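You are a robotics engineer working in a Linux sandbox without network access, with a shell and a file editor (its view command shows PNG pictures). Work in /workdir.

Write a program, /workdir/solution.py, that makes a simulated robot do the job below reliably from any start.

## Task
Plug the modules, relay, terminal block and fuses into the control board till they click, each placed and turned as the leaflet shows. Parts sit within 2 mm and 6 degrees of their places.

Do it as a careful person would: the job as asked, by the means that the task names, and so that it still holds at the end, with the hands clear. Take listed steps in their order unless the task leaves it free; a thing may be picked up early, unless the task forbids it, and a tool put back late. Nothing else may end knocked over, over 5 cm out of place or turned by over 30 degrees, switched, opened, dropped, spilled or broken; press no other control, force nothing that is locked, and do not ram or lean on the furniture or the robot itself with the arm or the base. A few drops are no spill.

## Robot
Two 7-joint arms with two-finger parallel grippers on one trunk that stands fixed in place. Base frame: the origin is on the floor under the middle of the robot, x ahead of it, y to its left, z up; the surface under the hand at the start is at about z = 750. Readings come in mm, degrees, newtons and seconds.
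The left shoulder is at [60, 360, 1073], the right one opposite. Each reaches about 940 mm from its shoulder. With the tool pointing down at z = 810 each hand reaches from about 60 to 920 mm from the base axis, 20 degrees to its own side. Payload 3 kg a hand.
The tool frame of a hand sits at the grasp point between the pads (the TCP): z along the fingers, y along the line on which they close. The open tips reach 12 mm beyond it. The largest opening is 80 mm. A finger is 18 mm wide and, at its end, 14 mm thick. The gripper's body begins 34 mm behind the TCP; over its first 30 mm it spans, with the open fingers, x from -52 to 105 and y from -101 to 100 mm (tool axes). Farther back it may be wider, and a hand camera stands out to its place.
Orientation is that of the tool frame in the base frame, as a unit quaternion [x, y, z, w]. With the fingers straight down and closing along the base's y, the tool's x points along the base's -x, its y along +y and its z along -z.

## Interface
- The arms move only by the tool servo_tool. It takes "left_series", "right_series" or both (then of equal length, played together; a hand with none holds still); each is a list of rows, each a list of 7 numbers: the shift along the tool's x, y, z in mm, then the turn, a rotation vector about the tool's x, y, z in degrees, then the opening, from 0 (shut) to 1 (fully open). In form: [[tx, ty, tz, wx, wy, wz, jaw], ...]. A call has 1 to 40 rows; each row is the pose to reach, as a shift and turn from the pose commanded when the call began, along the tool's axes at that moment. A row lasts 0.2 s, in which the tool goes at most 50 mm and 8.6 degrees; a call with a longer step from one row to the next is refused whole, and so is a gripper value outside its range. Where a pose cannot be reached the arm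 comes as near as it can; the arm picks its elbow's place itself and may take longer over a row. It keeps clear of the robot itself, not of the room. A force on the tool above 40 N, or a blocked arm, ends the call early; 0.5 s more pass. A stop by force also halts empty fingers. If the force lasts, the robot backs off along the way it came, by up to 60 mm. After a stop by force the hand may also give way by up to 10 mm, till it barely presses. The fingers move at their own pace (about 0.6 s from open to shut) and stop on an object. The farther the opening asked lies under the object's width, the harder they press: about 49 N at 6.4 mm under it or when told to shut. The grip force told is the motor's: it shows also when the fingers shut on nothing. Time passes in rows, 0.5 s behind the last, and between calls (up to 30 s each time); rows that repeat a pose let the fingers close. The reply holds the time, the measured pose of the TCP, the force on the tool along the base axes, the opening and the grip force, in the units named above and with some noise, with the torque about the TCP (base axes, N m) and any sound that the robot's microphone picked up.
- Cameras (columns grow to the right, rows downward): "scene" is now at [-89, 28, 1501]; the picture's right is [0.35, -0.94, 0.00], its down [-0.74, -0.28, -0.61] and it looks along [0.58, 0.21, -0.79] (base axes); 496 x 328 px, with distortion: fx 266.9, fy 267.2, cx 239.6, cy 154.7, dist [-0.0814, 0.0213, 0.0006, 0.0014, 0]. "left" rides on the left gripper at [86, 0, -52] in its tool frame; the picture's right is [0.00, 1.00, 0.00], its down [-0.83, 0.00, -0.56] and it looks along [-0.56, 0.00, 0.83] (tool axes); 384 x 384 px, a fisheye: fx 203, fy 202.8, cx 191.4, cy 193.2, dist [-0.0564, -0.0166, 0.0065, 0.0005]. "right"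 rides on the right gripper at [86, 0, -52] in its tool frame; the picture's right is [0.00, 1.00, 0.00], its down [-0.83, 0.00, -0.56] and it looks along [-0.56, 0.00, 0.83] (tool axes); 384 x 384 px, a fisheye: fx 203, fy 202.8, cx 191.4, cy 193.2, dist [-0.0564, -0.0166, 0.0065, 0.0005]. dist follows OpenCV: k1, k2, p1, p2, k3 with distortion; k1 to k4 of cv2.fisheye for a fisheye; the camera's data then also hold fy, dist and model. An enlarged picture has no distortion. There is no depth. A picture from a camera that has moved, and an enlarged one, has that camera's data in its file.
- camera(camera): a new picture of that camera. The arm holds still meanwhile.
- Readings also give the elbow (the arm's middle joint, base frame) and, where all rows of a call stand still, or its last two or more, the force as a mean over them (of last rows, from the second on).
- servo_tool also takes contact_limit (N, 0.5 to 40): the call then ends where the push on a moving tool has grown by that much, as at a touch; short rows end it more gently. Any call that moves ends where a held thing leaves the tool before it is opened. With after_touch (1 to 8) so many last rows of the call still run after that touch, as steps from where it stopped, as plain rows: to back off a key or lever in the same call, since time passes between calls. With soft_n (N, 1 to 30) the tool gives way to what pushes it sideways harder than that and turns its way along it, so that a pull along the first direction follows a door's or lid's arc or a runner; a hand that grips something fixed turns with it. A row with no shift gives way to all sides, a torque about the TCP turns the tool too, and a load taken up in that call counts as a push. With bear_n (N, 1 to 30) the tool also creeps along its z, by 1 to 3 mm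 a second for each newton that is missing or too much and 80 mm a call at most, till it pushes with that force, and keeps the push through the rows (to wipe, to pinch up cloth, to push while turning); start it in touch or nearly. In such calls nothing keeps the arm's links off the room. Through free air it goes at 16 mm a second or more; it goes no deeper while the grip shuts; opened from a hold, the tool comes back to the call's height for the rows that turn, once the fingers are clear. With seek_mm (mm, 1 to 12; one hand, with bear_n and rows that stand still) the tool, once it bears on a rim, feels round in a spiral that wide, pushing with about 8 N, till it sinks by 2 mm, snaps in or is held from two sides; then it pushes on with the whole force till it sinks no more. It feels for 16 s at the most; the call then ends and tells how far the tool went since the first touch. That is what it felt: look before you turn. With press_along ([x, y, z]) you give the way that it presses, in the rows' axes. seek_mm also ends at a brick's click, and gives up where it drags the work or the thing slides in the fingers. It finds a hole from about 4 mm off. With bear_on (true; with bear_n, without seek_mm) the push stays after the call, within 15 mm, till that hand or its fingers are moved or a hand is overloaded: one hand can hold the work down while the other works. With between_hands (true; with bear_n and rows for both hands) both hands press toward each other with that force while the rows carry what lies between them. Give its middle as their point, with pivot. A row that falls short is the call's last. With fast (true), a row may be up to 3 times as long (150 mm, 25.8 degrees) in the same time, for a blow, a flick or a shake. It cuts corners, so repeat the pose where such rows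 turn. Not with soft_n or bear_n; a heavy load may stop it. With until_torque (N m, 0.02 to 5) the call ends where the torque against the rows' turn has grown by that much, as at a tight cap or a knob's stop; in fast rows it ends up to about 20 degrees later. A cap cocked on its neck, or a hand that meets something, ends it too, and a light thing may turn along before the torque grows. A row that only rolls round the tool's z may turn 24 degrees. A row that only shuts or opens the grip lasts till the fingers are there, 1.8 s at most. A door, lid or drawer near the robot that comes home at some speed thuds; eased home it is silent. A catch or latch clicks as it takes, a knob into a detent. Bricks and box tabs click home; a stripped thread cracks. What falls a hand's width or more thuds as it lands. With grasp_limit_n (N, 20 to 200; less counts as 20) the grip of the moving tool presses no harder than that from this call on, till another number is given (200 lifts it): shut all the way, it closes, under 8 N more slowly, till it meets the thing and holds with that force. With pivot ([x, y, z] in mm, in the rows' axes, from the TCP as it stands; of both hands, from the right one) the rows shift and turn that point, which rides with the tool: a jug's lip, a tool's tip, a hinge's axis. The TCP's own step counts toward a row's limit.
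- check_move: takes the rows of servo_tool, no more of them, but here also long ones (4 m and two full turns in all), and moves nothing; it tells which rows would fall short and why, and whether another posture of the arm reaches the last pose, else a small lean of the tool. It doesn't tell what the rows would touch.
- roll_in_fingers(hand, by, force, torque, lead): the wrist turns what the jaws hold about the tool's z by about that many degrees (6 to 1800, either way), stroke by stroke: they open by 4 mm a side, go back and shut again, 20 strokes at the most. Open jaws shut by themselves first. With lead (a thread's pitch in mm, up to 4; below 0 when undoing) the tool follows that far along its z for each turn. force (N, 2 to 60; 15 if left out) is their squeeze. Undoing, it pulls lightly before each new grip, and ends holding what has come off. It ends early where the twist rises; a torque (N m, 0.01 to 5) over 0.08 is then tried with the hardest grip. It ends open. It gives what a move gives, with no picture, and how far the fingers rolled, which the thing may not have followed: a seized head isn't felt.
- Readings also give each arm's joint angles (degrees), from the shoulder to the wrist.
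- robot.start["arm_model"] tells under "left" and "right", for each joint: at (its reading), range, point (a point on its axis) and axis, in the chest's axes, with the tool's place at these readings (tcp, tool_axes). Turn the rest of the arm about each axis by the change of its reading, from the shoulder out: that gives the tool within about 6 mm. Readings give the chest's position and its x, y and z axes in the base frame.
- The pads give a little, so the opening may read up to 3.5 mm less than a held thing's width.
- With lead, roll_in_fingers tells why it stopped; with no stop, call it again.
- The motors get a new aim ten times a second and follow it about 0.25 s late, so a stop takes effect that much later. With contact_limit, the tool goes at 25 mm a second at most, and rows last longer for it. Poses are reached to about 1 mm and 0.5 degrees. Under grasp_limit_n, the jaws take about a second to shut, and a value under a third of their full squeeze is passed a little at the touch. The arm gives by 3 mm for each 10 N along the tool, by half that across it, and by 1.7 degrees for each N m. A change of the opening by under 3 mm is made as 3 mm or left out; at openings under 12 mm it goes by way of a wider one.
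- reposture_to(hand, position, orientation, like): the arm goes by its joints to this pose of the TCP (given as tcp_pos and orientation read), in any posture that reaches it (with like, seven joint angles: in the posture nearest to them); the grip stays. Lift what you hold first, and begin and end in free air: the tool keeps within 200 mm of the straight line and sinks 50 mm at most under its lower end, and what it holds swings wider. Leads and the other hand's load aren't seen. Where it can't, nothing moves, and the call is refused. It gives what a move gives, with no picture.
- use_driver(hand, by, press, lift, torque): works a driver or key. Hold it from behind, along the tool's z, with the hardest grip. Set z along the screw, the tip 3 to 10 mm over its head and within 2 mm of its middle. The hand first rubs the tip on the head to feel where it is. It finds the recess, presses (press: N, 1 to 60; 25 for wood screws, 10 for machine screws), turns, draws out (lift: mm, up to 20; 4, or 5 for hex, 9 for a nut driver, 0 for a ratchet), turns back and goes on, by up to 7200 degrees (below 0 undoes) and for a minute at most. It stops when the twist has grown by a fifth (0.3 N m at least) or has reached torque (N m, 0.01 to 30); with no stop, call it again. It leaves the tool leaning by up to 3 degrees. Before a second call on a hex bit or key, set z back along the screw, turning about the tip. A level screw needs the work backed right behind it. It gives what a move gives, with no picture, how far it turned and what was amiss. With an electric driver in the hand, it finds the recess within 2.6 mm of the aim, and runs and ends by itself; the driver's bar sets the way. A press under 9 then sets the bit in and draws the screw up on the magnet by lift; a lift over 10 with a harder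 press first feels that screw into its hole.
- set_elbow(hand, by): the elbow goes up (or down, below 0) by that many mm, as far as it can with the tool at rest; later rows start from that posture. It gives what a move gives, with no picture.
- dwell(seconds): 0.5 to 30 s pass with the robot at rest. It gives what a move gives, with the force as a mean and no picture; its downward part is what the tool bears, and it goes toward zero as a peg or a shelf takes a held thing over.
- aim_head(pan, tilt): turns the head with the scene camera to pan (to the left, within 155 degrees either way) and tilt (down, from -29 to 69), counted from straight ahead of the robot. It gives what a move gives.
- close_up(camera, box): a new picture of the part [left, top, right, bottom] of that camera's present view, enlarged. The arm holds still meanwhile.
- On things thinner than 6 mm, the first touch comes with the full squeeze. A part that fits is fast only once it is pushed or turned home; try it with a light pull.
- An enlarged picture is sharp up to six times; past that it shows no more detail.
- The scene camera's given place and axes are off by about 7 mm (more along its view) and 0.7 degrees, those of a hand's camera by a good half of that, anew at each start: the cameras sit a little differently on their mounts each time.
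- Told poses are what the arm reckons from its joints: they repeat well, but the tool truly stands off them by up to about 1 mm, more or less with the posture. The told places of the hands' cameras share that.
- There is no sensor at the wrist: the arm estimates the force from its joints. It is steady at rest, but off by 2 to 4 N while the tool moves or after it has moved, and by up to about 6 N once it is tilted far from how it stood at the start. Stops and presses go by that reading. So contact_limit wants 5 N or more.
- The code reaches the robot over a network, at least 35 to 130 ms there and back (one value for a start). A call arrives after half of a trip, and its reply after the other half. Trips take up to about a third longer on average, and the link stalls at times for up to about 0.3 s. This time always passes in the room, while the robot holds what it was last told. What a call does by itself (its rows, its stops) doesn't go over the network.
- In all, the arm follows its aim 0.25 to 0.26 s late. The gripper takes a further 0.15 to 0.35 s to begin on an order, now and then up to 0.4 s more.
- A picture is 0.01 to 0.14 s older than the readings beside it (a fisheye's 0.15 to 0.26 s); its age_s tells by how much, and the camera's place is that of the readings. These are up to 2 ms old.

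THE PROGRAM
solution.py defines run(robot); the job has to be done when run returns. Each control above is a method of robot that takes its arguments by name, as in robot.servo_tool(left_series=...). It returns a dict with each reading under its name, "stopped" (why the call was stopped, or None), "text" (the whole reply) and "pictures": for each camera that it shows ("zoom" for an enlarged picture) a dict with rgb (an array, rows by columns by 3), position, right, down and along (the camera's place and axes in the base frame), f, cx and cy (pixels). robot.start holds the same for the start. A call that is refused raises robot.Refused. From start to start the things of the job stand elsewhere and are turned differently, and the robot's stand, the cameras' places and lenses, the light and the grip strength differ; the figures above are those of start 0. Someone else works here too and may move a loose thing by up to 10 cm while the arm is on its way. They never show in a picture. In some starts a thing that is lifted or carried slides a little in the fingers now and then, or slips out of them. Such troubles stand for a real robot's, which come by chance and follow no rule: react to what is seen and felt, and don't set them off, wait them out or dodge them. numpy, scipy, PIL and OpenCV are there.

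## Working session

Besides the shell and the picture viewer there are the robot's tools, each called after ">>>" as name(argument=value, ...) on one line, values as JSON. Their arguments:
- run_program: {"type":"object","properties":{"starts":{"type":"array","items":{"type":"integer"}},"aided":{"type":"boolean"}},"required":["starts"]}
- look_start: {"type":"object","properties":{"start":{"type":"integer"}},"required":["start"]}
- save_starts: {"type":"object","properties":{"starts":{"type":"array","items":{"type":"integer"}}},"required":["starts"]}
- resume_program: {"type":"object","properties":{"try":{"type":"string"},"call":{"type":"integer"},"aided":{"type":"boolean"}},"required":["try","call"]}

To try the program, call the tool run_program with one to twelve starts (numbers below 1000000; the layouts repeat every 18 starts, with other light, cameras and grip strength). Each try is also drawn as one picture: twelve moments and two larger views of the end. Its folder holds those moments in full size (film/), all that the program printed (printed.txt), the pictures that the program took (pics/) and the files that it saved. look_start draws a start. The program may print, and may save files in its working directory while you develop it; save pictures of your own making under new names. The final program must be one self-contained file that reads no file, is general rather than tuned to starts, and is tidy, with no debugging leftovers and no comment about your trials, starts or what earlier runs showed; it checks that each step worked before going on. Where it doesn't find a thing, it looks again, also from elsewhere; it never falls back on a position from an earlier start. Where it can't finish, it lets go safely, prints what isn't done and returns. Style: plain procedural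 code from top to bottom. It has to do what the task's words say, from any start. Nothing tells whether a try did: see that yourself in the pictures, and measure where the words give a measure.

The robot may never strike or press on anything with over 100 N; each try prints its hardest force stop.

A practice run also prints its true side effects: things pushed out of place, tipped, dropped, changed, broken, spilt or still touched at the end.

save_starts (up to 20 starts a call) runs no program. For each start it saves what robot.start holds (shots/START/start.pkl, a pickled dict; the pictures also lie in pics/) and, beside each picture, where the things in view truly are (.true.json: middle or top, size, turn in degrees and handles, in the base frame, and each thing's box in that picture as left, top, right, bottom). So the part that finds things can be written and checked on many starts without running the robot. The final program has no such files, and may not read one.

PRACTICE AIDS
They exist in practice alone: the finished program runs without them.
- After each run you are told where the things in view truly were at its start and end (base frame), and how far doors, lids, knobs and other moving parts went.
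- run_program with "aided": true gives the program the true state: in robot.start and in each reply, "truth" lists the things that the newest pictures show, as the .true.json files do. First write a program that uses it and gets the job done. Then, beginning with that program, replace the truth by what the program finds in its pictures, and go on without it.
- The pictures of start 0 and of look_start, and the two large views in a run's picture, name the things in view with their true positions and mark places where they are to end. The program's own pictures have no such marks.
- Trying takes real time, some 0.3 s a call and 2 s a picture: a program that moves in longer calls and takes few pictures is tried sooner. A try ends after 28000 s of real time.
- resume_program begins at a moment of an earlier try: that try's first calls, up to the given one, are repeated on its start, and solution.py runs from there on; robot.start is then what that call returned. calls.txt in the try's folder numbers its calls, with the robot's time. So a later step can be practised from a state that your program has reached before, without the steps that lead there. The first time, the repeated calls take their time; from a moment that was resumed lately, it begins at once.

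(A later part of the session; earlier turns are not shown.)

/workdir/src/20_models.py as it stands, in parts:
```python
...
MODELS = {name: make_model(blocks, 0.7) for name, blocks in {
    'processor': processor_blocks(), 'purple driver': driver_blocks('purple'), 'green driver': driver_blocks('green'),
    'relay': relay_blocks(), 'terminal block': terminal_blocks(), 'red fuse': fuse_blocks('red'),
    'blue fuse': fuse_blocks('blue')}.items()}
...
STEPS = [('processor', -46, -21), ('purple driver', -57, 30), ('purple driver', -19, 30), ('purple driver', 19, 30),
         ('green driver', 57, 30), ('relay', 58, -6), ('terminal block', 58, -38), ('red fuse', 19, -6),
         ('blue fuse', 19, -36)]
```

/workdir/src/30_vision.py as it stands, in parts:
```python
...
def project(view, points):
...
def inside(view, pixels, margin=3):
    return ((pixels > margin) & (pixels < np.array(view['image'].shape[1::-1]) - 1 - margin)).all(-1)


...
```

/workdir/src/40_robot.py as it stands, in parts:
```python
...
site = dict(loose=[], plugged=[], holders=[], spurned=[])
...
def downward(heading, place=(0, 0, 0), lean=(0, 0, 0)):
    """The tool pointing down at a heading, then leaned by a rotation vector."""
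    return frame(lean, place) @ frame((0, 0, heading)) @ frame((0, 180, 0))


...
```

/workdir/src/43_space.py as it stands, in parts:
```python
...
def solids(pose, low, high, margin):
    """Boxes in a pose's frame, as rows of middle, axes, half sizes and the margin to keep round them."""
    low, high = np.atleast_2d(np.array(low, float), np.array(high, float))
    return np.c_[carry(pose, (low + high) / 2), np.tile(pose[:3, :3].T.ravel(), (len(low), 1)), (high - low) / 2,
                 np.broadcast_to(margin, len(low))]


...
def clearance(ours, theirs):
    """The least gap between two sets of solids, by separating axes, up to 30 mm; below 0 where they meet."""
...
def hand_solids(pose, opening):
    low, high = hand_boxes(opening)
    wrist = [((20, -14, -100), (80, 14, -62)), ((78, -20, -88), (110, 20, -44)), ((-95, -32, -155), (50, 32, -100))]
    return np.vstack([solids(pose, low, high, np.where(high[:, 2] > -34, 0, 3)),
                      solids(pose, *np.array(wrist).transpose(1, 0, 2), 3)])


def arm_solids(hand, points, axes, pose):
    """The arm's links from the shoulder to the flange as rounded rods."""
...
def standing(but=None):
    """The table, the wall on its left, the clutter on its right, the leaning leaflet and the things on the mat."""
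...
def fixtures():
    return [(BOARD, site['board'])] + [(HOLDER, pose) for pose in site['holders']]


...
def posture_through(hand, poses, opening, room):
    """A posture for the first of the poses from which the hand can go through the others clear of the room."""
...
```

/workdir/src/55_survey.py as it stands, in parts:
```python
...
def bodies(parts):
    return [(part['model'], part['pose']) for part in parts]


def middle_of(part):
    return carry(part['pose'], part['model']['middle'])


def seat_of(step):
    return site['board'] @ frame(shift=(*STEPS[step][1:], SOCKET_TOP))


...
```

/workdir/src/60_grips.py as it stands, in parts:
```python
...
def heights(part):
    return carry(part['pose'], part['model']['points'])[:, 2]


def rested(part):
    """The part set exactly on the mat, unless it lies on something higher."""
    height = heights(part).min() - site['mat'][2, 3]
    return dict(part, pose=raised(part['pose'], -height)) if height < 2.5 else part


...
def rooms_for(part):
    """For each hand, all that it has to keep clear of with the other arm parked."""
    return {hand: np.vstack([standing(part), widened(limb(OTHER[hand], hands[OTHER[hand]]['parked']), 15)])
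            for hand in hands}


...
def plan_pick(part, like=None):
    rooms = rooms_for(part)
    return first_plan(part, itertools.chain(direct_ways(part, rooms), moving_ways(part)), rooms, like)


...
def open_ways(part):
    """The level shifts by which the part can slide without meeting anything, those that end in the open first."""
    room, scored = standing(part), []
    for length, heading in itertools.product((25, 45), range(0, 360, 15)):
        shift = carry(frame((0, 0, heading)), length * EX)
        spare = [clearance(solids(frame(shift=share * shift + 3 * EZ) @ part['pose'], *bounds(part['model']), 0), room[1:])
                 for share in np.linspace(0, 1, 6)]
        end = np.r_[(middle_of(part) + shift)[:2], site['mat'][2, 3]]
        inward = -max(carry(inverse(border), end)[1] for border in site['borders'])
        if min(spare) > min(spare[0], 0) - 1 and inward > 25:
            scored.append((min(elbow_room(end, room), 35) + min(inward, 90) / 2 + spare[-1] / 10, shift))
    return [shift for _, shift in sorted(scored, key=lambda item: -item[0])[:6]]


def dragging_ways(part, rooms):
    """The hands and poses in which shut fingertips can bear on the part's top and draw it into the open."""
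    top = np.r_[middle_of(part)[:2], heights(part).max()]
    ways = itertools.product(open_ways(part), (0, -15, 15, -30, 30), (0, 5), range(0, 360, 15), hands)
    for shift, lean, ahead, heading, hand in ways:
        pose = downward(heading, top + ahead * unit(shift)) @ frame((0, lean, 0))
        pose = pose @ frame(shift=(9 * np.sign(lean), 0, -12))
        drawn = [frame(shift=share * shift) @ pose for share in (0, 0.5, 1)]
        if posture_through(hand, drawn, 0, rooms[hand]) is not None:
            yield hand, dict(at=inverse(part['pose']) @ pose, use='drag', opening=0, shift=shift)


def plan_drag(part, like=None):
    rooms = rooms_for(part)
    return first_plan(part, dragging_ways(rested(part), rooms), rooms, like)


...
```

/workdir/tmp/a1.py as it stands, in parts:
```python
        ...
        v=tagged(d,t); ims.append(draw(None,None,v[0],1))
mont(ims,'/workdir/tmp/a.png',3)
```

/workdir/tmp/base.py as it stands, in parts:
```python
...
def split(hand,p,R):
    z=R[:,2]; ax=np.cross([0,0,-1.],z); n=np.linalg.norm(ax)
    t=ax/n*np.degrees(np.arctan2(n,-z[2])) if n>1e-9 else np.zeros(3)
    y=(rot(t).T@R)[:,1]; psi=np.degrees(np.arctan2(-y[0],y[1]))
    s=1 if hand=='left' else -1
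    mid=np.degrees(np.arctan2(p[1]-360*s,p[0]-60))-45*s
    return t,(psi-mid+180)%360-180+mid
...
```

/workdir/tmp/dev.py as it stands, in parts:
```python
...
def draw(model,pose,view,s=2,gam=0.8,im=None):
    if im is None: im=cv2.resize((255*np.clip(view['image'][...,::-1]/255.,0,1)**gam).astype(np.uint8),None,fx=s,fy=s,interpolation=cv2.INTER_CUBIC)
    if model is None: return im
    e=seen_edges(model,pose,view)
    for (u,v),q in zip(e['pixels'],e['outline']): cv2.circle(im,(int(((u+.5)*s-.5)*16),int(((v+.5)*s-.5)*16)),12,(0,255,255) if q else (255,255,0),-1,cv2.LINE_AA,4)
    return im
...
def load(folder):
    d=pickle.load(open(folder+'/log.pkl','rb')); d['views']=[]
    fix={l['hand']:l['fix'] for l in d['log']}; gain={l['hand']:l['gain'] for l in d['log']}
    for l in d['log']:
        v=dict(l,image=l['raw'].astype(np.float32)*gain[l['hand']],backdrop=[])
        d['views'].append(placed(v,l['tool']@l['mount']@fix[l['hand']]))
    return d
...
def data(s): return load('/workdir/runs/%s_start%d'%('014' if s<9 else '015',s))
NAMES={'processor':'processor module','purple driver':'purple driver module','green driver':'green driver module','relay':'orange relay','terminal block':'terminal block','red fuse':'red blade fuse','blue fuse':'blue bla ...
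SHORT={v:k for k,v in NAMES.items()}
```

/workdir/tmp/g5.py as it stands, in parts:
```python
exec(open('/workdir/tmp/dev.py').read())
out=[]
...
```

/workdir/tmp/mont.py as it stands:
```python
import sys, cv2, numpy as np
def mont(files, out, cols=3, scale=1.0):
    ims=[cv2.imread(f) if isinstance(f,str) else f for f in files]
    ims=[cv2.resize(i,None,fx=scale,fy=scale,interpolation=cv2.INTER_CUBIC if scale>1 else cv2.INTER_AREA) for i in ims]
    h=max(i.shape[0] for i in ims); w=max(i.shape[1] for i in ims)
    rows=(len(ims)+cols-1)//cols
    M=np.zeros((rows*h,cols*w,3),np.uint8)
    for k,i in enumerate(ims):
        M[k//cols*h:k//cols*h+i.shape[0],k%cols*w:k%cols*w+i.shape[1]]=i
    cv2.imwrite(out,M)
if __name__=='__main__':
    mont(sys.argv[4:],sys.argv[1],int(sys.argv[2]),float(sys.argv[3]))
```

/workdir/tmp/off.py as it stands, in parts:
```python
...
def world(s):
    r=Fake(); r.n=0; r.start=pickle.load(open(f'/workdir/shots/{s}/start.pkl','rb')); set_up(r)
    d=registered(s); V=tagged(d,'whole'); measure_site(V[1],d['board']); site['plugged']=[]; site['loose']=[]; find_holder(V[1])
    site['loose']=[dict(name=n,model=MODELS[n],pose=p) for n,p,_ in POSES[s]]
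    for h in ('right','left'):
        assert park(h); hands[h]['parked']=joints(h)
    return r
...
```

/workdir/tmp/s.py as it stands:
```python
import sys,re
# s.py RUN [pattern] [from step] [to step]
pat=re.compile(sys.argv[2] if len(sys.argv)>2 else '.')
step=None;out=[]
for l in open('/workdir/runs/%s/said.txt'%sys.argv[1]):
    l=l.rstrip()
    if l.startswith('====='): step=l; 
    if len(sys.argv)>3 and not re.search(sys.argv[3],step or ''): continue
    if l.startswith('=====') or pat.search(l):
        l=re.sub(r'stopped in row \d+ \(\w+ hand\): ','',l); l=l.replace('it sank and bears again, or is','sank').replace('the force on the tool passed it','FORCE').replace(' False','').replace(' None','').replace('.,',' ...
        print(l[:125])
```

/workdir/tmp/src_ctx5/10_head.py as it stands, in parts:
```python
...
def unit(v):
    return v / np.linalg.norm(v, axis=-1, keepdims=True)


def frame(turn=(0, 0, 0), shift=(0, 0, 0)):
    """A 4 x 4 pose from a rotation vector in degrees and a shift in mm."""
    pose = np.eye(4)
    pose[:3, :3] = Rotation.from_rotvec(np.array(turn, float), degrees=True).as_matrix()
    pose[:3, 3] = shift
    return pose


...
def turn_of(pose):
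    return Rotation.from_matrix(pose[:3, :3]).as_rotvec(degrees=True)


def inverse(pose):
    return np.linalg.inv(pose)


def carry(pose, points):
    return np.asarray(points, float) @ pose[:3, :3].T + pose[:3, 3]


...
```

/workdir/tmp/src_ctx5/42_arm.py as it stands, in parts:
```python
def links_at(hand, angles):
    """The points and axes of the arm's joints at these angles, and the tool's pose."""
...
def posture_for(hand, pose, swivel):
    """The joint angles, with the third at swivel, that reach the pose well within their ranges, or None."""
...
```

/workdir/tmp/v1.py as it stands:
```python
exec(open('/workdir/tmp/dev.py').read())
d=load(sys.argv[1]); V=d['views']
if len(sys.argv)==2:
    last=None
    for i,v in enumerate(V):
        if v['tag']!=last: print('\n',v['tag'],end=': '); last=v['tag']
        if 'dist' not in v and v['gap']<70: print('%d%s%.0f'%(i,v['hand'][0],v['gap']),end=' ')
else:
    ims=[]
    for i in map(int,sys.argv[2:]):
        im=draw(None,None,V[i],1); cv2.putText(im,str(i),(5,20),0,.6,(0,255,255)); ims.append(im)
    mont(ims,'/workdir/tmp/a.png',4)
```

```bash
cd /workdir; python3 tmp/s.py 023_start1 '.' 'red fuse (640|682|737|764|862|890|922|953|991)' | cut -c1-120;  python3 tmp/v1.py runs/023_start1 | grep -i 'red fuse'
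```

```text
===== red fuse 640
plan right give [2.5,-0.5,0,85.4] 18.5 [140.2,-113.9,1.4]
locate [-0.8,-0.1,-0.6,0.4,0.1,-0] m2.6 a0.70 low -1.4 tilt 87
locate [-0.1,0.1,0.2,-0.2,0,-0.1] m2.4 a0.74 low -1.3 tilt 87
down [0,0.2,0.2,0.1,0.3,0] low
gap 17.1 18.5
plan left plug [-45.1,0.2,0,-0.1] 5.2 [87.6,-110.1,75.8]
locate [0.4,0.8,0.1,0.4,2.1,-1.6] m2.6 a0.81 low 68.7 tilt 45
locate [0,0,0.6,0.4,0.1,0.2] m2.7 a0.84 low 69.3 tilt 44
no plan
no plan
set down [145.7,-115.7,12.2] 17.1
===== red fuse 682
plan right give [3.1,-0.4,0,85.4] 18.5 [139.1,-115.1,0.9]
locate [-0.2,0.6,-0.3,-0.7,0,-0.7] m2.5 a0.72 low -1.8 tilt 88
locate [-0.1,-0.5,0.5,0.3,0.2,-0] m2.4 a0.73 low -1.1 tilt 87
down [-0.2,0.4,0.3,-0.3,0.2,-0.2] low
gap 17.1 18.5
plan left plug [-44.8,0,0,0.2] 5.2 [88.1,-109.7,76.7]
locate [0.1,0.9,-0.6,0.4,1.5,-1.3] m2.6 a0.80 low 68.9 tilt 44
locate [-0.2,-0.2,0.5,0.3,-0.1,0.2] m2.7 a0.83 low 69.4 tilt 44
down [-0.3,-0.5,0.6,0.3,0.1,-0.2] 
gap 4.2 5.2
offered off [0,0.7,-0.1,0.7,1.5,-1]
held [1,-0.2,-1.3,-0.2,-0.3,-0.2] a0.68 4
board [-0.3,-0.8,0.5,-0.2,0,-0] 0.95
seek [0.4,-0.8,0.6,0.2,0,0.5] True  sank [-0.1, -0.7, -5.6]
locate [-0.5,1.9,-2.2,-0.9,-2,0.6] m2.4 a0.78 low 17.2 tilt 2
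NOT SEATED
===== red fuse 737
plan left plug [-1,-2,0,-88.8] 5.2 [17.8,-6.8,26.8]
locate [0.9,-2.1,1.6,-7.1,-2.3,179.6] m2.5 a0.82 low 18.6 tilt 4
locate [0.1,-0.1,0.1,-0.2,-0.1,0] m2.2 a0.84 low 18.7 tilt 4
down [-0.6,-0.2,-0.1,-0.3,0.3,-0.1] 
gap 4.2 5.2
LOST [22.5,-9.4,94.4] 0.0 unplanned
survey 2 ['bl', 're']
===== red fuse 764
no plan
survey 2 ['bl', 're']
===== red fuse 862
plan left drag [0,0,0,0] 0 [23.9,-0.4,25.3]
locate [-5.1,7.4,0.9,73.4,45,39.9] m2.6 a0.72 low 19.3 tilt 3
locate [-0.5,-0.3,0.4,0,1,-0.4] m2.7 a0.78 low 19.8 tilt 2
drag [1.1,0,0.8,-0.2,-0.2,0.3] [11.6,43.5,0]
dragged [13.1,43.9,-11.7,-0.2,-0.2,0.3]
survey 2 ['bl', 're']
===== red fuse 890
plan left drag [0,0,0,0] 0 [26.4,2.4,24.6]
locate [-8.9,9.3,2.5,57.2,-57,-119.2] m2.6 a0.67 low 19.2 tilt 6
locate [0.2,-0.3,0.4,-1,-1,-0.5] m2.7 a0.74 low 19.5 tilt 6
drag [0.7,-0.4,0.6,0.1,0.1,-0] [11.6,43.5,0]
dragged [12.5,42.7,-11.2,0,0.1,-0]
survey 2 ['bl', 're']
===== red fuse 922
plan left move [-14.9,-2,0,7.7] 19.9 [13.3,2.3,20.5]
locate [-9,-6.2,7.6,-2.5,36.6,-8.8] m2.6 a0.72 low 18.7 tilt 5
locate [0.1,-0.3,0.4,-1,-0.5,-0.8] m2.7 a0.72 low 19.0 tilt 5
down [-0.7,0.1,0.3,-0.2,0.1,0] 
gap 18.6 20.2
LOST [3.8,-5.1,91.8] 0.0 unplanned
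survey 2 ['bl', 're']
===== red fuse 953
plan left move [0,0,0,-219.7] 17.9 [26.4,1.9,23.7]
locate [-8.5,0.6,6.8,24.1,-60.2,-35.8] m1.2 a0.26 low 22.5 tilt 62
locate [-2.4,9.6,-2.8,18.1,75.8,97] m2.1 a0.67 low 19.2 tilt 9
down [0,0.1,-0.1,-0.1,0,-0] 
gap 25.5 20.0
set down [18.7,-11.8,38.8] 18.2
===== red fuse 991
plan left plug [-8.6,-3.6,0,-79.3] 5.2 [19.5,-11.6,31.3]
locate [6.5,-3.1,-3.3,-5.2,7.2,168.8] m2.4 a0.79 low 18.1 tilt 4
plan left plug [3.9,-1.1,0,89.9] 5.2 [23.3,-5,28]
locate [-1.6,3.9,1.4,-2.5,-0.3,-0.5] m2.2 a0.70 low 19.7 tilt 2
locate [0,-1.5,1.8,-0.6,0.2,0.2] m2.4 a0.81 low 21.7 tilt 1
down [0.6,-0.4,0.4,0,0.1,0.1] 
gap 3.8 5.2
held [1.2,-0.7,1,0.7,-3.4,-0.8] a0.47 0
board [0.3,-1.8,0.1,0.2,-0.4,-0] 0.95
seek [0.1,1.9,0,-1.4,-0.2,-0.1] True  sank [-0.8, 1.9, -9.3]
locate [0,0.3,-0.4,2.2,0.4,-0.4] m2.4 a0.79 low 18.3 tilt 2
 7 red fuse: 111l28 112l28 113r29 114r29 115l15 116l15 117r29 118r29 119l15 120l15 121l4 122l4 123l12 124l15 125l15 128l12 129l12 130l12 131l12 132l12 133l12 134l12 135l12 136l12 137l12 140l12 141l12 142l12 143l12 144l12 145l12 146l12 147l12 148l12 149l12 152l12 153l12 154l12 155l12 156l12 157l12 158l12 159l12 160l12 161l12 164l12 165l12 166l12 167l12 168l12 169l12 170l12 171l12 172l12 173l12 176l12 177l12 178l12 179l12 180l12 181l12 182l12 183l12 184l12 185l12 186l12 187l12 190l12 191l12 192l12 193l12 194l12 195l12 196l12 197l12 198l12 199l12 200l0 201l0 204l0 205l0 206l0 207l0 208l0 209l0 210l0 211l0 212l0 213l0 214l0 215l0 216l0 217l0 218l0 219l0 222l0 223l0 224l0 225l0 226l0 227l0 228l0 229l0 230l0 231l0 232l25 233l30 236l12 237l12 238l12 239l12 240l12 241l12 242l12 243l12 244l12 245l12 246l23 247l29 248l16 249l16 250l16 251l4 252l4 253l12 
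```

```bash
cd /workdir; cat > tmp/h1.py <<'P'
exec(open('/workdir/tmp/dev.py').read())
d=load('runs/023_start7'); V=d['views']; S=d['site']
idx=[i for i,v in enumerate(V) if v['tag'].startswith('3 ')][:20]
for p in S['loose']:
    if p['name'].startswith('purple'): print(p['pose'].round(2), carry(inverse(S['mat']),p['pose'][:3,3])); P=p
print([ (carry(inverse(S['mat']),b[:3,3]).round(0), round(turn_of(b)[2])) for b in S['borders']], S['mat'][:3,3])
ims=[]
for i in idx:
    v=V[i]; px=project(v,P['pose'][:3,3])
    if 'dist' in v or inside(v,px,40) or i<idx[2]:
        im=draw(MODELS['purple driver'] if i>idx[1] else None,P['pose'],v,1); cv2.putText(im,str(i),(5,20),0,.6,(0,255,255)); ims.append(im)
mont(ims[:8],'/workdir/tmp/a.png',4)
P
python3 tmp/h1.py
```

```text
[[ -0.92   0.    -0.39 662.43]
 [  0.39  -0.08  -0.92 540.2 ]
 [ -0.03  -1.     0.08 756.72]
 [  0.     0.     0.     1.  ]] [-259.9    62.88    4.93]
[(array([  2., 119.,   0.]), -91), (array([-237.,    0.,    0.]), 0), (array([  -0., -183.,    0.]), 90), (array([261.,   0.,   0.]), 180)] [598.65 280.52 751.79]
```

View /workdir/tmp/a.png

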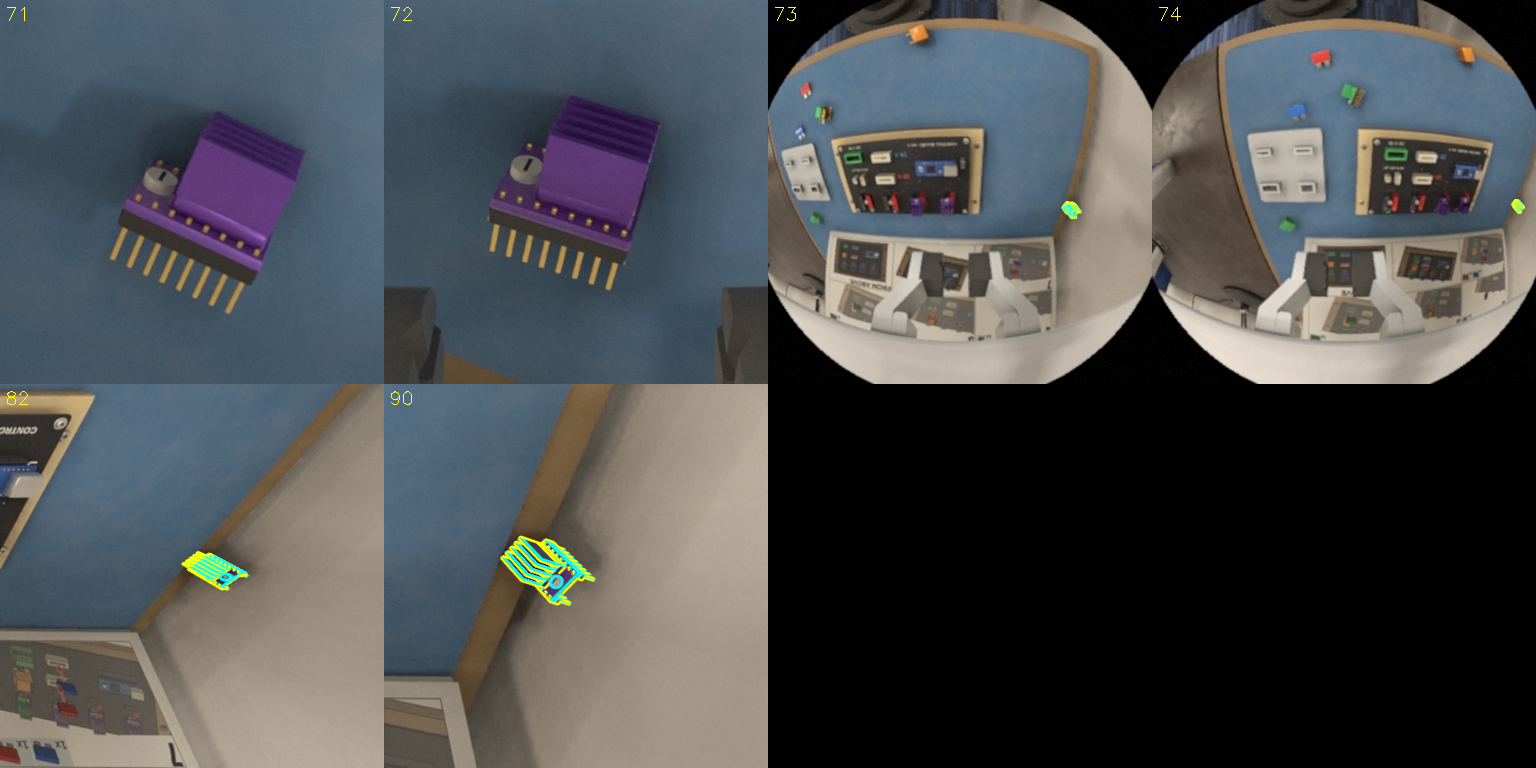

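```bash
cd /workdir; for r in 022_start11 022_start7 023_start11; do echo == $r; grep -n -B6 -A5 LOST runs/$r/said.txt | cut -c1-130; done; grep -n -i -A3 'lost\|slip' runs/017_start12/said.txt | head -30 | cut -c1-130
```

```text
== 022_start11
267-down [0.2,-0.3,0.2,0.2,-0.,-0.2] low None
268-gap 19.9 21.0
269-plan left plug [-55.3,-0.5,0.,-89.7] 21.0 aside -40 [88.7,-110.2,78.9]
270-locate 1 [0.7,-2.5,0.4,-13.,1.1,-2.4] 2.15 low 71.6 tilt 68
271-no plan
272-no plan
273:LOST [91.2,-113.7,81.2] 0.0 False
274-===== terminal block 1267
275-plan right give [7.2,6.7,0.,133.7] 21.0 aside -40 [80.9,-104.7,5.7]
276-locate 1 [-4.6,1.6,1.1,-1.2,-0.5,-0.1] 2.36 low -0.2 tilt 91
277-locate 2 [0.2,-0.1,0.3,-0.,-0.4,-0.1] 2.28 low 0.1 tilt 92
278-down [0.7,0.2,0.3,0.,-0.2,-0.] low None
== 022_start7
260-locate 1 [1.3,-2.1,0.2,0.1,-0.1,-0.3] 1.89 low 70.6 tilt 55
261-locate 2 [-0.1,0.6,0.2,-0.,0.1,-0.1] 1.68 low 70.8 tilt 55
262-down [-0.3,-0.2,-0.6,-0.,0.3,-0.]  None
263-gap 19.9 21.0
264-offered off [1.2,-1.5,0.4,0.1,0.,-0.4]
265-no way to socket
266:LOST [18.9,-73.4,184.4] 0.0 unplanned
== 023_start11
10-===== in the way blue fuse
11-plan left move [-29.1,-7.4,0.,104.2] 24.7 [125.5,12.7,2.6]
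12-locate [-1.,2.1,-1.3,0.7,0.4,-0.5] m2.7 a0.71 low -1.3 tilt 88
13-locate [-0.2,0.1,0.1,-0.1,-0.,-0.] m2.7 a0.71 low -1.1 tilt 88
14-down [0.,0.9,1.2,-0.1,-0.,-0.2] low stop
15-gap 6.5 25.2
16:LOST [102.5,3.8,51.8] 0.0 unplanned
17-survey 2 ['pr', 'te', 're', 'pu', 'pu', 'pu', 'bl', 're', 'gr']
18-===== in the way None
19-===== processor 134
20-plan left plug [-0.1,-0.6,0.,80.6] 18.3 [-21.7,-117.7,6.6]
21-locate [0.1,0.2,3.,-0.3,0.6,-0.1] m1.9 a0.70 low 1.6 tilt 0
```

```bash
cd /workdir; for r in 12 11; do echo == $r; python3 tmp/s.py 023_start$r 'seek|press|LOST|NOT|badly|no |survey|turned|neigh|drag' | grep -v '^=====' | cut -c1-110; done; python3 - <<'P'
import pickle
for s in (12,1,11,7):
    d=pickle.load(open('/workdir/runs/023_start%d/log.pkl'%s,'rb'))
    for t in d['txt']:
        for l in t[3].split('\n'):
            if l.startswith('stopped') and 'as much as was asked' not in l and 'sank' not in l and 'left the tool' not in l: print(s,t[0],t[1],list(t[2]),l[:150])
P
```

```text
== 12
survey 2 ['pr', 'te', 're', 'pu', 'pu', 'pu', 'bl', 'gr', 're']
seek [-1.3,0.1,0.2,-0.2,-0.4,-0.1] True  sank [-0.4, 0.3, -5.3]
seek [0.3,0.3,-0.1,0.8,0,0.2] True  sank [0.4, -0.2, -5.2]
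seek [0.6,0.3,0.2,0.2,1,0.2] True  sank [0.3, 0.1, -5.0]
seek [0.5,0.2,-0.1,-0.3,0.4,0.8] True  sank [0.4, 0.2, -5.5]
seek [0.4,0.3,-0.5,-0.1,-0.4,-0.3] True  sank [-0.6, 0.0, -5.4]
seek [0.2,0.9,3.7,-1.5,-0.3,0]  sank [0.0, 0.7, -1.2]
press [-1.1,0,6.2]
press [-0.6,1.5,10.6]
press [-2.7,1.8,16]
press [-3.7,2.7,21.4]
press [-2.4,0.3,19.2] True
seek [0,0.1,0.4,-0.3,-0.4,-0.1] True  sank [-0.1, -0.2, -5.8]
seek [-0.2,-0.1,0.6,-1.4,-0.7,-0.2] True  sank [-0.1, 0.6, -5.2]
seek [0.2,1.9,-1.3,0.2,-0.2,-0.3] True  sank [-0.5, 1.9, -6.6]
== 11
survey 2 ['pr', 'te', 'pu', 're', 'pu', 'pu', 'bl', 're', 'gr']
plan left drag [-10.6,-10.6,0,-45] 0 [98.1,46.5,9.6]
drag [0.4,0,0.5,0.2,-0.1,0.1] [-39,-22.5,0]
dragged [-35.4,-24.5,-9.1,0.1,-0.2,0.1]
survey 2 ['pr', 'te', 're', 'pu', 'pu', 'pu', 'bl', 're', 'gr']
LOST [102.5,3.8,51.8] 0.0 unplanned
survey 2 ['pr', 'te', 're', 'pu', 'pu', 'pu', 'bl', 're', 'gr']
seek [-0.8,0.2,-0.9,-0.3,-1,0] True  sank [-0.3, -0.1, -5.7]
seek [0,0.1,3.5,-2.1,-0.8,0]  sank [-1.2, 1.0, -1.7]
press [1.8,-0.4,5.5]
press [1.1,0.1,9.6]
press [-2.6,-0.6,14.9]
press [-2.7,-0.4,20.6]
press [-2.8,-1.6,22.3]
press [-3.8,0.5,21.5] True
seek [0.2,0,0,0.4,-1.8,0] True  sank [-1.1, -0.1, -5.6]
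seek [0.3,-0.1,-0.3,-0.1,-1.4,0.1] True  sank [-1.1, 0.0, -5.8]
no plan
survey 2 ['te', 're', 'bl', 'gr', 're']
seek [0.2,-0.5,-0.1,-0.7,-1,0.2] True  sank [-0.8, 0.2, -5.6]
seek [-0.1,0,2.7,-1.7,0.7,0.1]  sank [0.4, 0.6, -1.3]
press [-1.8,0.7,5.5]
press [-3.3,1.1,9.9]
press [-6.2,1.5,17]
press [-5.3,0.6,20.2]
press [-6.1,0.9,21.2]
press [-4.3,0.9,20.7] True
seek [-0.8,-0.1,0.1,0.2,-1.1,-0] True  sank [-0.4, -0.3, -1.2]
turned
seek [0.5,-1.4,0.6,0.4,-0.1,0.5] True  sank [-0.3, -1.7, -5.3]
seek [-0.1,-1.8,0.5,0.1,-0.1,0] True  sank [-0.2, -1.8, -5.4]
12 3 purple driver servo_tool ['contact_limit'] stopped in row 2 (left hand): the force on the tool passed its limit at 40 N (the readings are from after the stop); the commanded pose is now the mea
12 5 relay servo_tool ['contact_limit'] stopped in row 2 (right hand): the force on the tool passed its limit at 40 N (the readings are from after the stop); the commanded pose is now the me
1 7 red fuse servo_tool ['contact_limit'] stopped in row 2 (left hand): the force on the tool passed its limit at 40 N (the readings are from after the stop); the commanded pose is now the mea
1 7 red fuse servo_tool [] stopped in row 2 (left hand): the force on the tool passed its limit at 63 N (the readings are from after the stop); the commanded pose is now the mea
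1 7 red fuse reposture_to ['hand', 'position', 'like', 'orientation'] stopped (left hand): the force on the tool passed its limit at 40 N (the readings are from after the stop); the commanded pose is now the measured one
1 7 red fuse reposture_to ['hand', 'position', 'like', 'orientation'] stopped (left hand): the force on the tool passed its limit at 40 N (the readings are from after the stop); the commanded pose is now the measured one
1 7 red fuse reposture_to ['hand', 'position', 'like', 'orientation'] stopped (left hand): the force on the tool passed its limit at 40 N (the readings are from after the stop); the commanded pose is now the measured one
1 7 red fuse reposture_to ['hand', 'position', 'like', 'orientation'] stopped (left hand): the force on the tool passed its limit at 60 N (the readings are from after the stop); the commanded pose is now the measured one
11 first servo_tool ['contact_limit'] stopped in row 2 (left hand): the force on the tool passed its limit at 40 N (the readings are from after the stop); the commanded pose is now the mea
7 first servo_tool ['contact_limit'] stopped in row 2 (left hand): the force on the tool passed its limit at 40 N (the readings are from after the stop); the commanded pose is now the mea
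7 1 purple driver servo_tool ['contact_limit'] stopped in row 2 (left hand): the force on the tool passed its limit at 40 N (the readings are from after the stop); the commanded pose is now the mea
7 2 purple driver servo_tool [] stopped in row 2 (left hand): the force on the tool passed its limit at 40 N (the readings are from after the stop); the commanded pose is now the mea
```

```bash
cd /workdir; cat > tmp/c.py <<'P'
import pickle,sys,re
# c.py RUN regex before after : calls round those whose text matches
d=pickle.load(open('/workdir/runs/%s/log.pkl'%sys.argv[1],'rb')); T=d['txt']
b,a=int(sys.argv[3]),int(sys.argv[4]); n=0
for i,t in enumerate(T):
    if re.search(sys.argv[2],t[3]):
        h='left' if '(left hand)' in t[3] else 'right' if '(right hand)' in t[3] else 'left'
        print('--',t[0],h)
        for u in T[max(i-b,0):i+a+1]:
            g=lambda k:([l.split(': ',1)[1] for l in u[3].split('\n') if l.startswith(k)]+[''])[0].replace(' ','')
            st=([l for l in u[3].split('\n') if l.startswith('stopped')]+[''])[0]
            st=re.sub(r'.*?hand\): ','',st).replace('the force on the tool ','')[:28]
            print(' ',u[1][:5],{k[:4]:v for k,v in u[2].items() if k in('contact_limit','bear_n','grasp_limit_n')} or '',g('clock'),g(h+'_tcp'),g(h+'_wrist'),g(h+'_finger'),g(h+'_gripper'),st,g('heard'))
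        n+=1
        if len(sys.argv)>5 and n>=int(sys.argv[5]): break
P
python3 tmp/c.py 023_start12 'passed its limit' 2 2;python3 tmp/c.py 023_start7 'passed its limit' 2 2; python3 tmp/c.py 023_start11 'passed its limit' 2 1; python3 tmp/c.py 023_start1 'passed its limit at 63' 4 8
```

```text
-- 3 purple driver left
  repos  284.4 [378.7,208.7,808.7] [1.3,2.9,-1.4] 19.7 38.7  
  servo  285.4 [378.2,209.4,778.0] [1.6,1.2,-2.3] 19.7 39.9  
  servo {'cont': 7} 286.9 [378.1,209.9,763.5] [1.7,2.4,0.7] 19.7 39.3 passed its limit at 40 N (th 
  servo {'cont': 9} 287.9 [378.1,209.8,763.5] [2.0,0.4,-1.4] 19.7 39.4 changed by as much as was as 
  servo  289.5 [378.0,209.8,763.5] [1.9,0.6,-1.9] 31.6 0.1  
-- 5 relay right
  servo {'cont': 7} 460.5 [380.1,176.4,789.8] [-1.1,-1.1,1.7] 30.4 0.1  
  servo {'cont': 12} 462.7 [378.7,176.8,783.5] [-0.9,-0.6,1.9] 30.4 0.0  
  servo {'cont': 7} 464.3 [379.4,180.8,765.4] [-0.8,-0.4,0.0] 30.4 0.1 passed its limit at 40 N (th 
  servo {'cont': 9} 465.4 [379.5,180.8,765.5] [-1.0,-0.1,-0.9] 30.4 0.0 changed by as much as was as 
  servo  466.9 [379.5,180.8,765.4] [-1.2,-0.3,-0.8] 18.3 38.5  
-- first left
  repos  74.8 [449.4,139.1,811.6] [-0.5,0.5,2.0] 17.8 39.9  
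  servo  75.7 [448.7,139.5,782.1] [-0.6,-0.4,1.4] 17.8 39.9  
  servo {'cont': 7} 77.2 [448.8,140.1,766.1] [0.8,0.5,0.0] 17.8 40.2 passed its limit at 40 N (th 
  servo {'cont': 9} 78.2 [449.3,139.3,766.1] [-1.2,-0.7,1.2] 17.8 40.4 changed by as much as was as 
  servo  79.8 [449.3,139.2,766.1] [-1.2,-0.8,1.2] 30.1 0.0  
-- 1 purple driver left
  servo {'cont': 7} 157.0 [464.3,419.5,790.5] [0.8,-0.2,1.9] 30.1 0.1  
  servo {'cont': 12} 159.9 [464.1,420.9,783.8] [0.2,0.6,1.7] 30.1 0.1  
  servo {'cont': 7} 161.5 [464.5,419.9,764.4] [0.1,0.5,0.5] 30.1 0.1 passed its limit at 40 N (th 
  servo {'cont': 9} 162.5 [464.5,420.1,764.4] [-1.3,-1.6,6.5] 30.4 0.3  
  servo  164.0 [464.9,420.0,764.4] [-1.2,-0.2,9.7] 19.6 39.9  
-- 2 purple driver left
  servo {'cont': 7} 260.7 [453.0,203.7,764.4] [-0.8,0.8,2.6] 19.6 39.9 changed by as much as was as 
  servo {'cont': 9} 261.8 [452.9,203.8,764.4] [0.1,0.1,0.6] 19.6 40.4 changed by as much as was as 
  servo  262.9 [452.8,203.9,764.4] [1.8,0.4,0.6] 31.5 0.0 passed its limit at 40 N (th 
  servo  264.0 [452.3,203.8,814.4] [0.3,0.8,0.7] 31.5 0.0  
  repos  267.5 [399.4,400.6,1231.8] [1.4,-0.4,1.8] 31.5 0.2  
-- first left
  servo {'cont': 7} 115.8 [606.5,169.1,787.8] [1.5,1.4,-0.4] 34.9 0.0  
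  servo {'cont': 12} 118.0 [607.2,166.0,783.3] [-0.8,2.0,0.9] 34.9 0.2  
  servo {'cont': 7} 119.6 [610.9,158.0,766.7] [0.8,-0.3,-1.1] 34.9 0.1 passed its limit at 40 N (th 
  servo {'cont': 9} 120.7 [611.5,158.1,766.8] [-0.9,-2.2,0.6] 34.9 0.0 changed by as much as was as 
-- 7 red fuse left
  servo {'cont': 7} 973.8 [690.0,258.3,815.2] [0.1,-0.3,-0.3] 28.9 0.1  
  servo {'cont': 12} 976.9 [689.0,264.6,809.9] [0.8,-2.1,-3.2] 28.9 0.0  
  servo {'cont': 7} 978.5 [688.9,264.2,789.6] [-0.3,0.5,-1.7] 28.9 0.2  
  servo  980.1 [688.2,263.0,789.5] [-2.9,0.6,-0.6] 25.5 44.8  
  servo  981.1 [688.3,263.0,789.6] [0.6,0.3,-5.3] 25.5 44.9 passed its limit at 63 N (th 
  repos  982.2 [688.2,263.0,789.6] [3.6,2.4,-6.9] 25.5 44.5 passed its limit at 40 N (th 
  repos  983.2 [688.1,263.1,789.6] [3.8,1.9,-7.1] 25.5 44.8 passed its limit at 40 N (th 
  repos  984.2 [688.0,263.1,789.7] [1.7,1.6,-4.2] 25.5 45.0 passed its limit at 40 N (th 
  repos  985.9 [684.8,263.0,791.3] [4.2,0.7,-3.2] 18.2 44.4 passed its limit at 60 N (th 
  servo {'cont': 7} 987.0 [684.9,263.0,791.3] [1.5,-0.1,0.1] 18.2 44.7 changed by as much as was as 
  servo {'cont': 9} 988.0 [685.0,263.0,791.2] [1.3,-0.4,0.6] 18.2 44.8 changed by as much as was as 
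  servo  989.6 [684.9,263.0,791.2] [0.5,-0.4,0.2] 30.4 0.0  
  servo  990.9 [683.3,263.2,841.2] [1.1,-1.2,-2.2] 30.4 0.0  
```

```bash
cd /workdir; cat tmp/q4.py; cat tmp/off.py | head -60
```

```text
exec(open('/workdir/tmp/off.py').read())
def job(s):
    world(s); t=time.time(); out=['way:'+','.join(p['name'][:2] for p in site['loose'] if in_the_way(p))]
    for k,(name,_,_) in enumerate(STEPS):
        part=max((p for p in site['loose'] if p['name']==name),key=lambda p:-p['pose'][1,3]); o=name[:2]+':'
        for _ in range(2):
            plan=plan_pick(part); o+=tell(part,plan)[:2]
            if plan is None:
                t1=time.time(); g=plan_drag(part); o+='drag'+(str((g['hand'],g['shift'].round(),lean_and_heading(g['hand'],g['pose']).round(),round(time.time()-t1))) if g else 'NO'); break
            if plan['use']=='plug': break
            live['now']=dict(live['now'],**{plan['hand']+'_finger_gap':plan['width']})
            held=inverse(plan['at']); site['loose']=[p for p in site['loose'] if p is not part]
            if plan['use']=='give':
                h=plan_offering(part,held)
                if h is None: o+='NOH'
                else:
                    G=links_at('right',h); p=carry(inverse(site['mat']),G[2][:3,3]); q=dict(part,pose=G[2]@held)
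                    g=plan_taking(q,top_grips(q,standing()),G)
                    o+='(%s%.0f,%d)'%('' if abs(p-(100,-110,80)).max()<3 else str(p.round()),lean_and_heading('left',seat_of(k)@g['at'])[3],len(top_grips(q,standing())))
                break
            r=plan_setting_down(plan['hand'],part,held)
            if r is None: o+='NOPUT'; break
            part['pose']=r[1]@held; site['loose'].append(part); o+='>'
        out.append(o); live['now']=dict(live['now'],left_finger_gap=30,right_finger_gap=30)
        site['loose']=[p for p in site['loose'] if p is not part]; site['plugged'].append(dict(part,pose=seat_of(k)))
    return ' '.join([str(s)]+out+['%.0fs'%(time.time()-t)])
with Pool(2) as p: print('\n'.join(p.map(job,list(map(int,sys.argv[1:])) or range(18),1)))
exec(open('/workdir/tmp/s6.py').read().split("def support")[0])
import time
if not os.path.exists('/workdir/tmp/poses.pkl'):
    R=pickle.load(open('/workdir/tmp/cands.pkl','rb')); out=[]
    for res in R:
        L=[]
        for t,C in res:
            good=[c for c in C if (lambda e:e[0]<7 and abs(e[1])<12 and abs(e[2])<15)(wrong(t,c[0]))] or C
            pose=max(good,key=lambda c:c[1])[0]; M=MODELS[SHORT[t['name']]]
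            L.append((SHORT[t['name']],nudged(pose,np.r_[np.array(t['centre'])-carry(pose,M['middle']),0,0,0]),len(good)<len(C)))
        out.append(L)
    pickle.dump(out,open('/workdir/tmp/poses.pkl','wb'))
POSES=pickle.load(open('/workdir/tmp/poses.pkl','rb'))
class Fake:
    class Refused(Exception): pass
    def reposture_to(s,hand,position,orientation,like):
        n=dict(live['now']); n[hand+'_tcp_pos']=position; n[hand+'_orientation']=orientation; n[hand+'_joint angles']=like; n['stopped']=None; s.n+=1; return n
def world(s):
    r=Fake(); r.n=0; r.start=pickle.load(open(f'/workdir/shots/{s}/start.pkl','rb')); set_up(r)
    d=registered(s); V=tagged(d,'whole'); measure_site(V[1],d['board']); site['plugged']=[]; site['loose']=[]; find_holder(V[1])
    site['loose']=[dict(name=n,model=MODELS[n],pose=p) for n,p,_ in POSES[s]]
    for h in ('right','left'):
        assert park(h); hands[h]['parked']=joints(h)
    return r
def tell(part,plan):
    if plan is None: return 'NONE'
    T=part['pose']@plan['at']; lh=lean_and_heading(plan['hand'],T)
    a=np.degrees(np.arccos(min(1,np.abs(plan["at"][:3,1]).max())))
    return plan['hand'][0]+plan['use'][0]+('' if plan['use']!='move' and np.linalg.norm(lh[:2])<15 else '[l%d a%d%s]'%(np.linalg.norm(lh[:2]),a,'XYZ'[np.abs(plan['at'][:3,1]).argmax()]))
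```

```bash
cd /workdir; cp -r src tmp/src_ctx7a; python3 - <<'P'
import re
s=open('src/60_grips.py').read()
a=s.index('def dragging_ways'); b=s.index('def plan_drag')
s=s[:a]+'''def dragging_ways(part, rooms):
    """The hands and poses in which shut fingertips can bear on the part's top and draw it into the open."""
    top, shifts, room = np.r_[middle_of(part)[:2], heights(part).max()], open_ways(part), standing(part)
    slants = sorted(itertools.product((0, -13, 13, -25, 25), (0, -15, 15, -30, 30, -42, 42)), key=np.linalg.norm)
    for (tilt, lean), ahead, heading in itertools.product(slants, (0, 5), range(0, 360, 15)) if shifts else []:
        pose = downward(heading, top + ahead * unit(shifts[0])) @ frame((tilt, 0, 0)) @ frame((0, lean, 0))
        pose = pose @ frame(shift=(8.5 * np.sign(lean), -13 * np.sign(tilt), -12))
        for shift, hand in itertools.product(shifts, hands) if clearance(hand_solids(pose, 0), room) >= 0 else []:
            drawn = [frame(shift=share * shift) @ pose for share in (0, 0.5, 1)]
            if posture_through(hand, drawn, 0, rooms[hand]) is not None:
                yield hand, dict(at=inverse(part['pose']) @ pose, use='drag', opening=0, shift=shift)


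'''+s[b:]
s=s.replace("itertools.product((25, 45), range(0, 360, 15))","itertools.product((25, 45, 65), range(0, 360, 15))")
open('src/60_grips.py','w').write(s)
P
cat > tmp/h2.py <<'P'
exec(open('/workdir/tmp/off.py').read())
L=int(sys.argv[1]); name=sys.argv[2]; filled=int(sys.argv[3]); zone=sys.argv[4]
world(L); site['loose']=[]; site['plugged']=[dict(name=n,model=MODELS[n],pose=seat_of(k)) for k,(n,_,_) in enumerate(STEPS[:filled])]
M=MODELS[name]
def drop(x,y,rng):
    for _ in range(30):
        side=[(90,0,0),(-90,0,0),(0,90,0),(0,-90,0)][rng.integers(2 if 'fuse' in name or 'term' in name else 4)]
        if name=='processor': side=[(0,0,0),(180,0,0)][rng.integers(2)]
        p=dict(name=name,model=M,pose=frame((0,0,rng.uniform(0,360)))@frame(side))
        base=17 if abs(x)<85 and abs(y)<55 else 0
        p['pose'][:3,3]+=carry(site['mat'],(x,y,base+0.3))-(*middle_of(p)[:2],heights(p).min())
        room=np.vstack([solids(pose,m['low'],m['high'],0) for m,pose in fixtures()+bodies(site['plugged'])]+[solids(site['borders'][1],(-1500,35,-800),(1500,400,1500),0),solids(site['borders'][0]@frame((-26,0,0)),(-900,0,-100),(900,400,900),0)])
        if clearance(solids(p['pose'],M['low'],M['high'],0),room)>=0: return p
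def job(a):
    x,y=a; p=drop(x,y,np.random.default_rng(int(x*1000+y+10**6)))
    if p is None: return '.'
    site['loose']=[p]; plan=plan_pick(p)
    if plan: return {'give':'g','plug':'p','move':'m'}[plan['use']]
    return 'D' if plan_drag(p) else 'X'
xs,ys={'all':((-255,-235,-210,-170,-120,-60,0,60,120,180,240,280),(125,105,85,72,40,-20,-80,-150,-190)),'board':(range(-78,80,12),range(48,-50,-12))}[zone]
t=time.time()
with Pool(2) as p: R=p.map(job,[(x,y) for y in ys for x in xs],1)
print([ (carry(inverse(site['mat']),b[:3,3]).round(0).tolist()[:2], round(turn_of(b)[2])) for b in site['borders']], list(xs),'%.0fs'%(time.time()-t))
for k,y in enumerate(ys): print('%5d'%y,' '.join(R[k*len(xs):(k+1)*len(xs)]))
P
timeout 570 python3 tmp/h2.py 7 'purple driver' 3 all
```

```text
[([2.0, 119.0], -91), ([-233.0, 4.0], -1), ([0.0, -185.0], 90), ([265.0, -0.0], 180)] [-255, -235, -210, -170, -120, -60, 0, 60, 120, 180, 240, 280] 130s
  125 . . . . . . . . . . . .
  105 X X X m m m m m m m m X
   85 X X X m m m m m m m m m
   72 X X X m m m m m m g m m
   40 X X X m m . m . m . . m
  -20 X X m m m . m m g . . g
  -80 X X m m m m m m g g g m
 -150 X X m m g g g g g g g g
 -190 X X m m g g g g g g g m
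```

```bash
cd /workdir; cat > tmp/h3.py <<'P'
import sys; sys.argv=['','7','purple driver','3','all']
exec(open('/workdir/tmp/h2.py').read().split("def job")[0])
import collections
for x,y in((-235,-20),(-255,-80),(-210,72),(-251,57)):
    p=drop(x,y,np.random.default_rng(1)); site['loose']=[p]; part=rested(p); rooms=rooms_for(p)
    sh=open_ways(part); print(x,y,[s.round().tolist()[:2] for s in sh])
    top=np.r_[middle_of(part)[:2],heights(part).max()]; room=standing(part); C=collections.Counter()
    for tilt,lean,heading in itertools.product((0,-13,13,-25,25),(0,-15,15,-30,30,-42,42),range(0,360,15)):
        pose=downward(heading,top)@frame((tilt,0,0))@frame((0,lean,0))@frame(shift=(8.5*np.sign(lean),-13*np.sign(tilt),-12))
        if clearance(hand_solids(pose,0),room)<0: C['hand']+=1; continue
        A=[posture_for('left',pose,sw) for sw in (0,-20,20,-40,40)]
        if all(a is None for a in A): C['ik']+=1; continue
        sp=max(clearance(arm_solids('left',*links_at('left',a)),rooms['left']) for a in A if a is not None)
        C['arm' if sp<10 else 'ok']+=1
        if sp>=10 and C['ok']<4: print('  ',tilt,lean,heading,sp)
    print(C, len(list(itertools.islice(dragging_ways(part,rooms),5))))
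P
python3 tmp/h3.py
```

```text
-235 -20 [[-0.0, -65.0], [-17.0, -63.0], [17.0, -63.0], [-33.0, -56.0], [33.0, -56.0], [-46.0, -46.0]]
Counter({'hand': 840}) 0
-255 -80 [[-0.0, -65.0], [-17.0, -63.0], [17.0, -63.0], [-33.0, -56.0], [33.0, -56.0], [-46.0, -46.0]]
Counter({'hand': 840}) 0
-210 72 [[-33.0, -56.0], [-46.0, -46.0], [-17.0, -63.0], [-12.0, -43.0], [-56.0, -33.0], [-23.0, -39.0]]
Counter({'hand': 840}) 0
-251 57 [[-0.0, -65.0], [-17.0, -63.0], [17.0, -63.0], [-33.0, -56.0], [-46.0, -46.0], [-0.0, -45.0]]
Counter({'hand': 840}) 0
```

```bash
cd /workdir; sed -i 's/(0, -15, 15, -30, 30, -42, 42)), key/(0, -15, 15, -28, 40, 50)), key/' src/60_grips.py; python3 - <<'P'
exec(open('/workdir/tmp/dev.py').read())
for lean in(-28,50):
    p=downward(0)@frame((0,lean,0)); print(lean,carry(p,(100,0,-60)))
P
timeout 280 python3 tmp/h2.py 7 'red fuse' 7 board; timeout 280 python3 tmp/h2.py 7 'green driver' 4 board
```

```text
-28 [-116.46    0.      6.03]
50 [-18.32   0.   115.17]
[([2.0, 119.0], -91), ([-233.0, 4.0], -1), ([0.0, -185.0], 90), ([265.0, -0.0], 180)] [-78, -66, -54, -42, -30, -18, -6, 6, 18, 30, 42, 54, 66, 78] 16s
   48 m . . m . . . . . . m . . m
   36 m . . . . . . . . . . . . m
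   24 m . . . . . . . . . . . . g
   12 m . . m . . D . . . X . . m
    0 m m m m m D D . . . . . . m
  -12 m . . . . . m . . . . . . m
  -24 m . . . . . m . . . D . . m
  -36 m . . . . . m . . . . . . .
  -48 m m m m m m m . . . . . . g
[([2.0, 119.0], -91), ([-233.0, 4.0], -1), ([0.0, -185.0], 90), ([265.0, -0.0], 180)] [-78, -66, -54, -42, -30, -18, -6, 6, 18, 30, 42, 54, 66, 78] 53s
   48 m . . m D . m m . m m m m m
   36 m . . . . . . . . . . . . m
   24 m . . . . . . . . . . . . g
   12 m m m m m . m m . m m . m m
    0 m m m m m m m . . . m . . m
  -12 m . . . . . m . . . m . . g
  -24 m . . . . . m m . . m m m m
  -36 m . . . . m m . . . . . . m
  -48 m m m m m m g m . m . . . m
```

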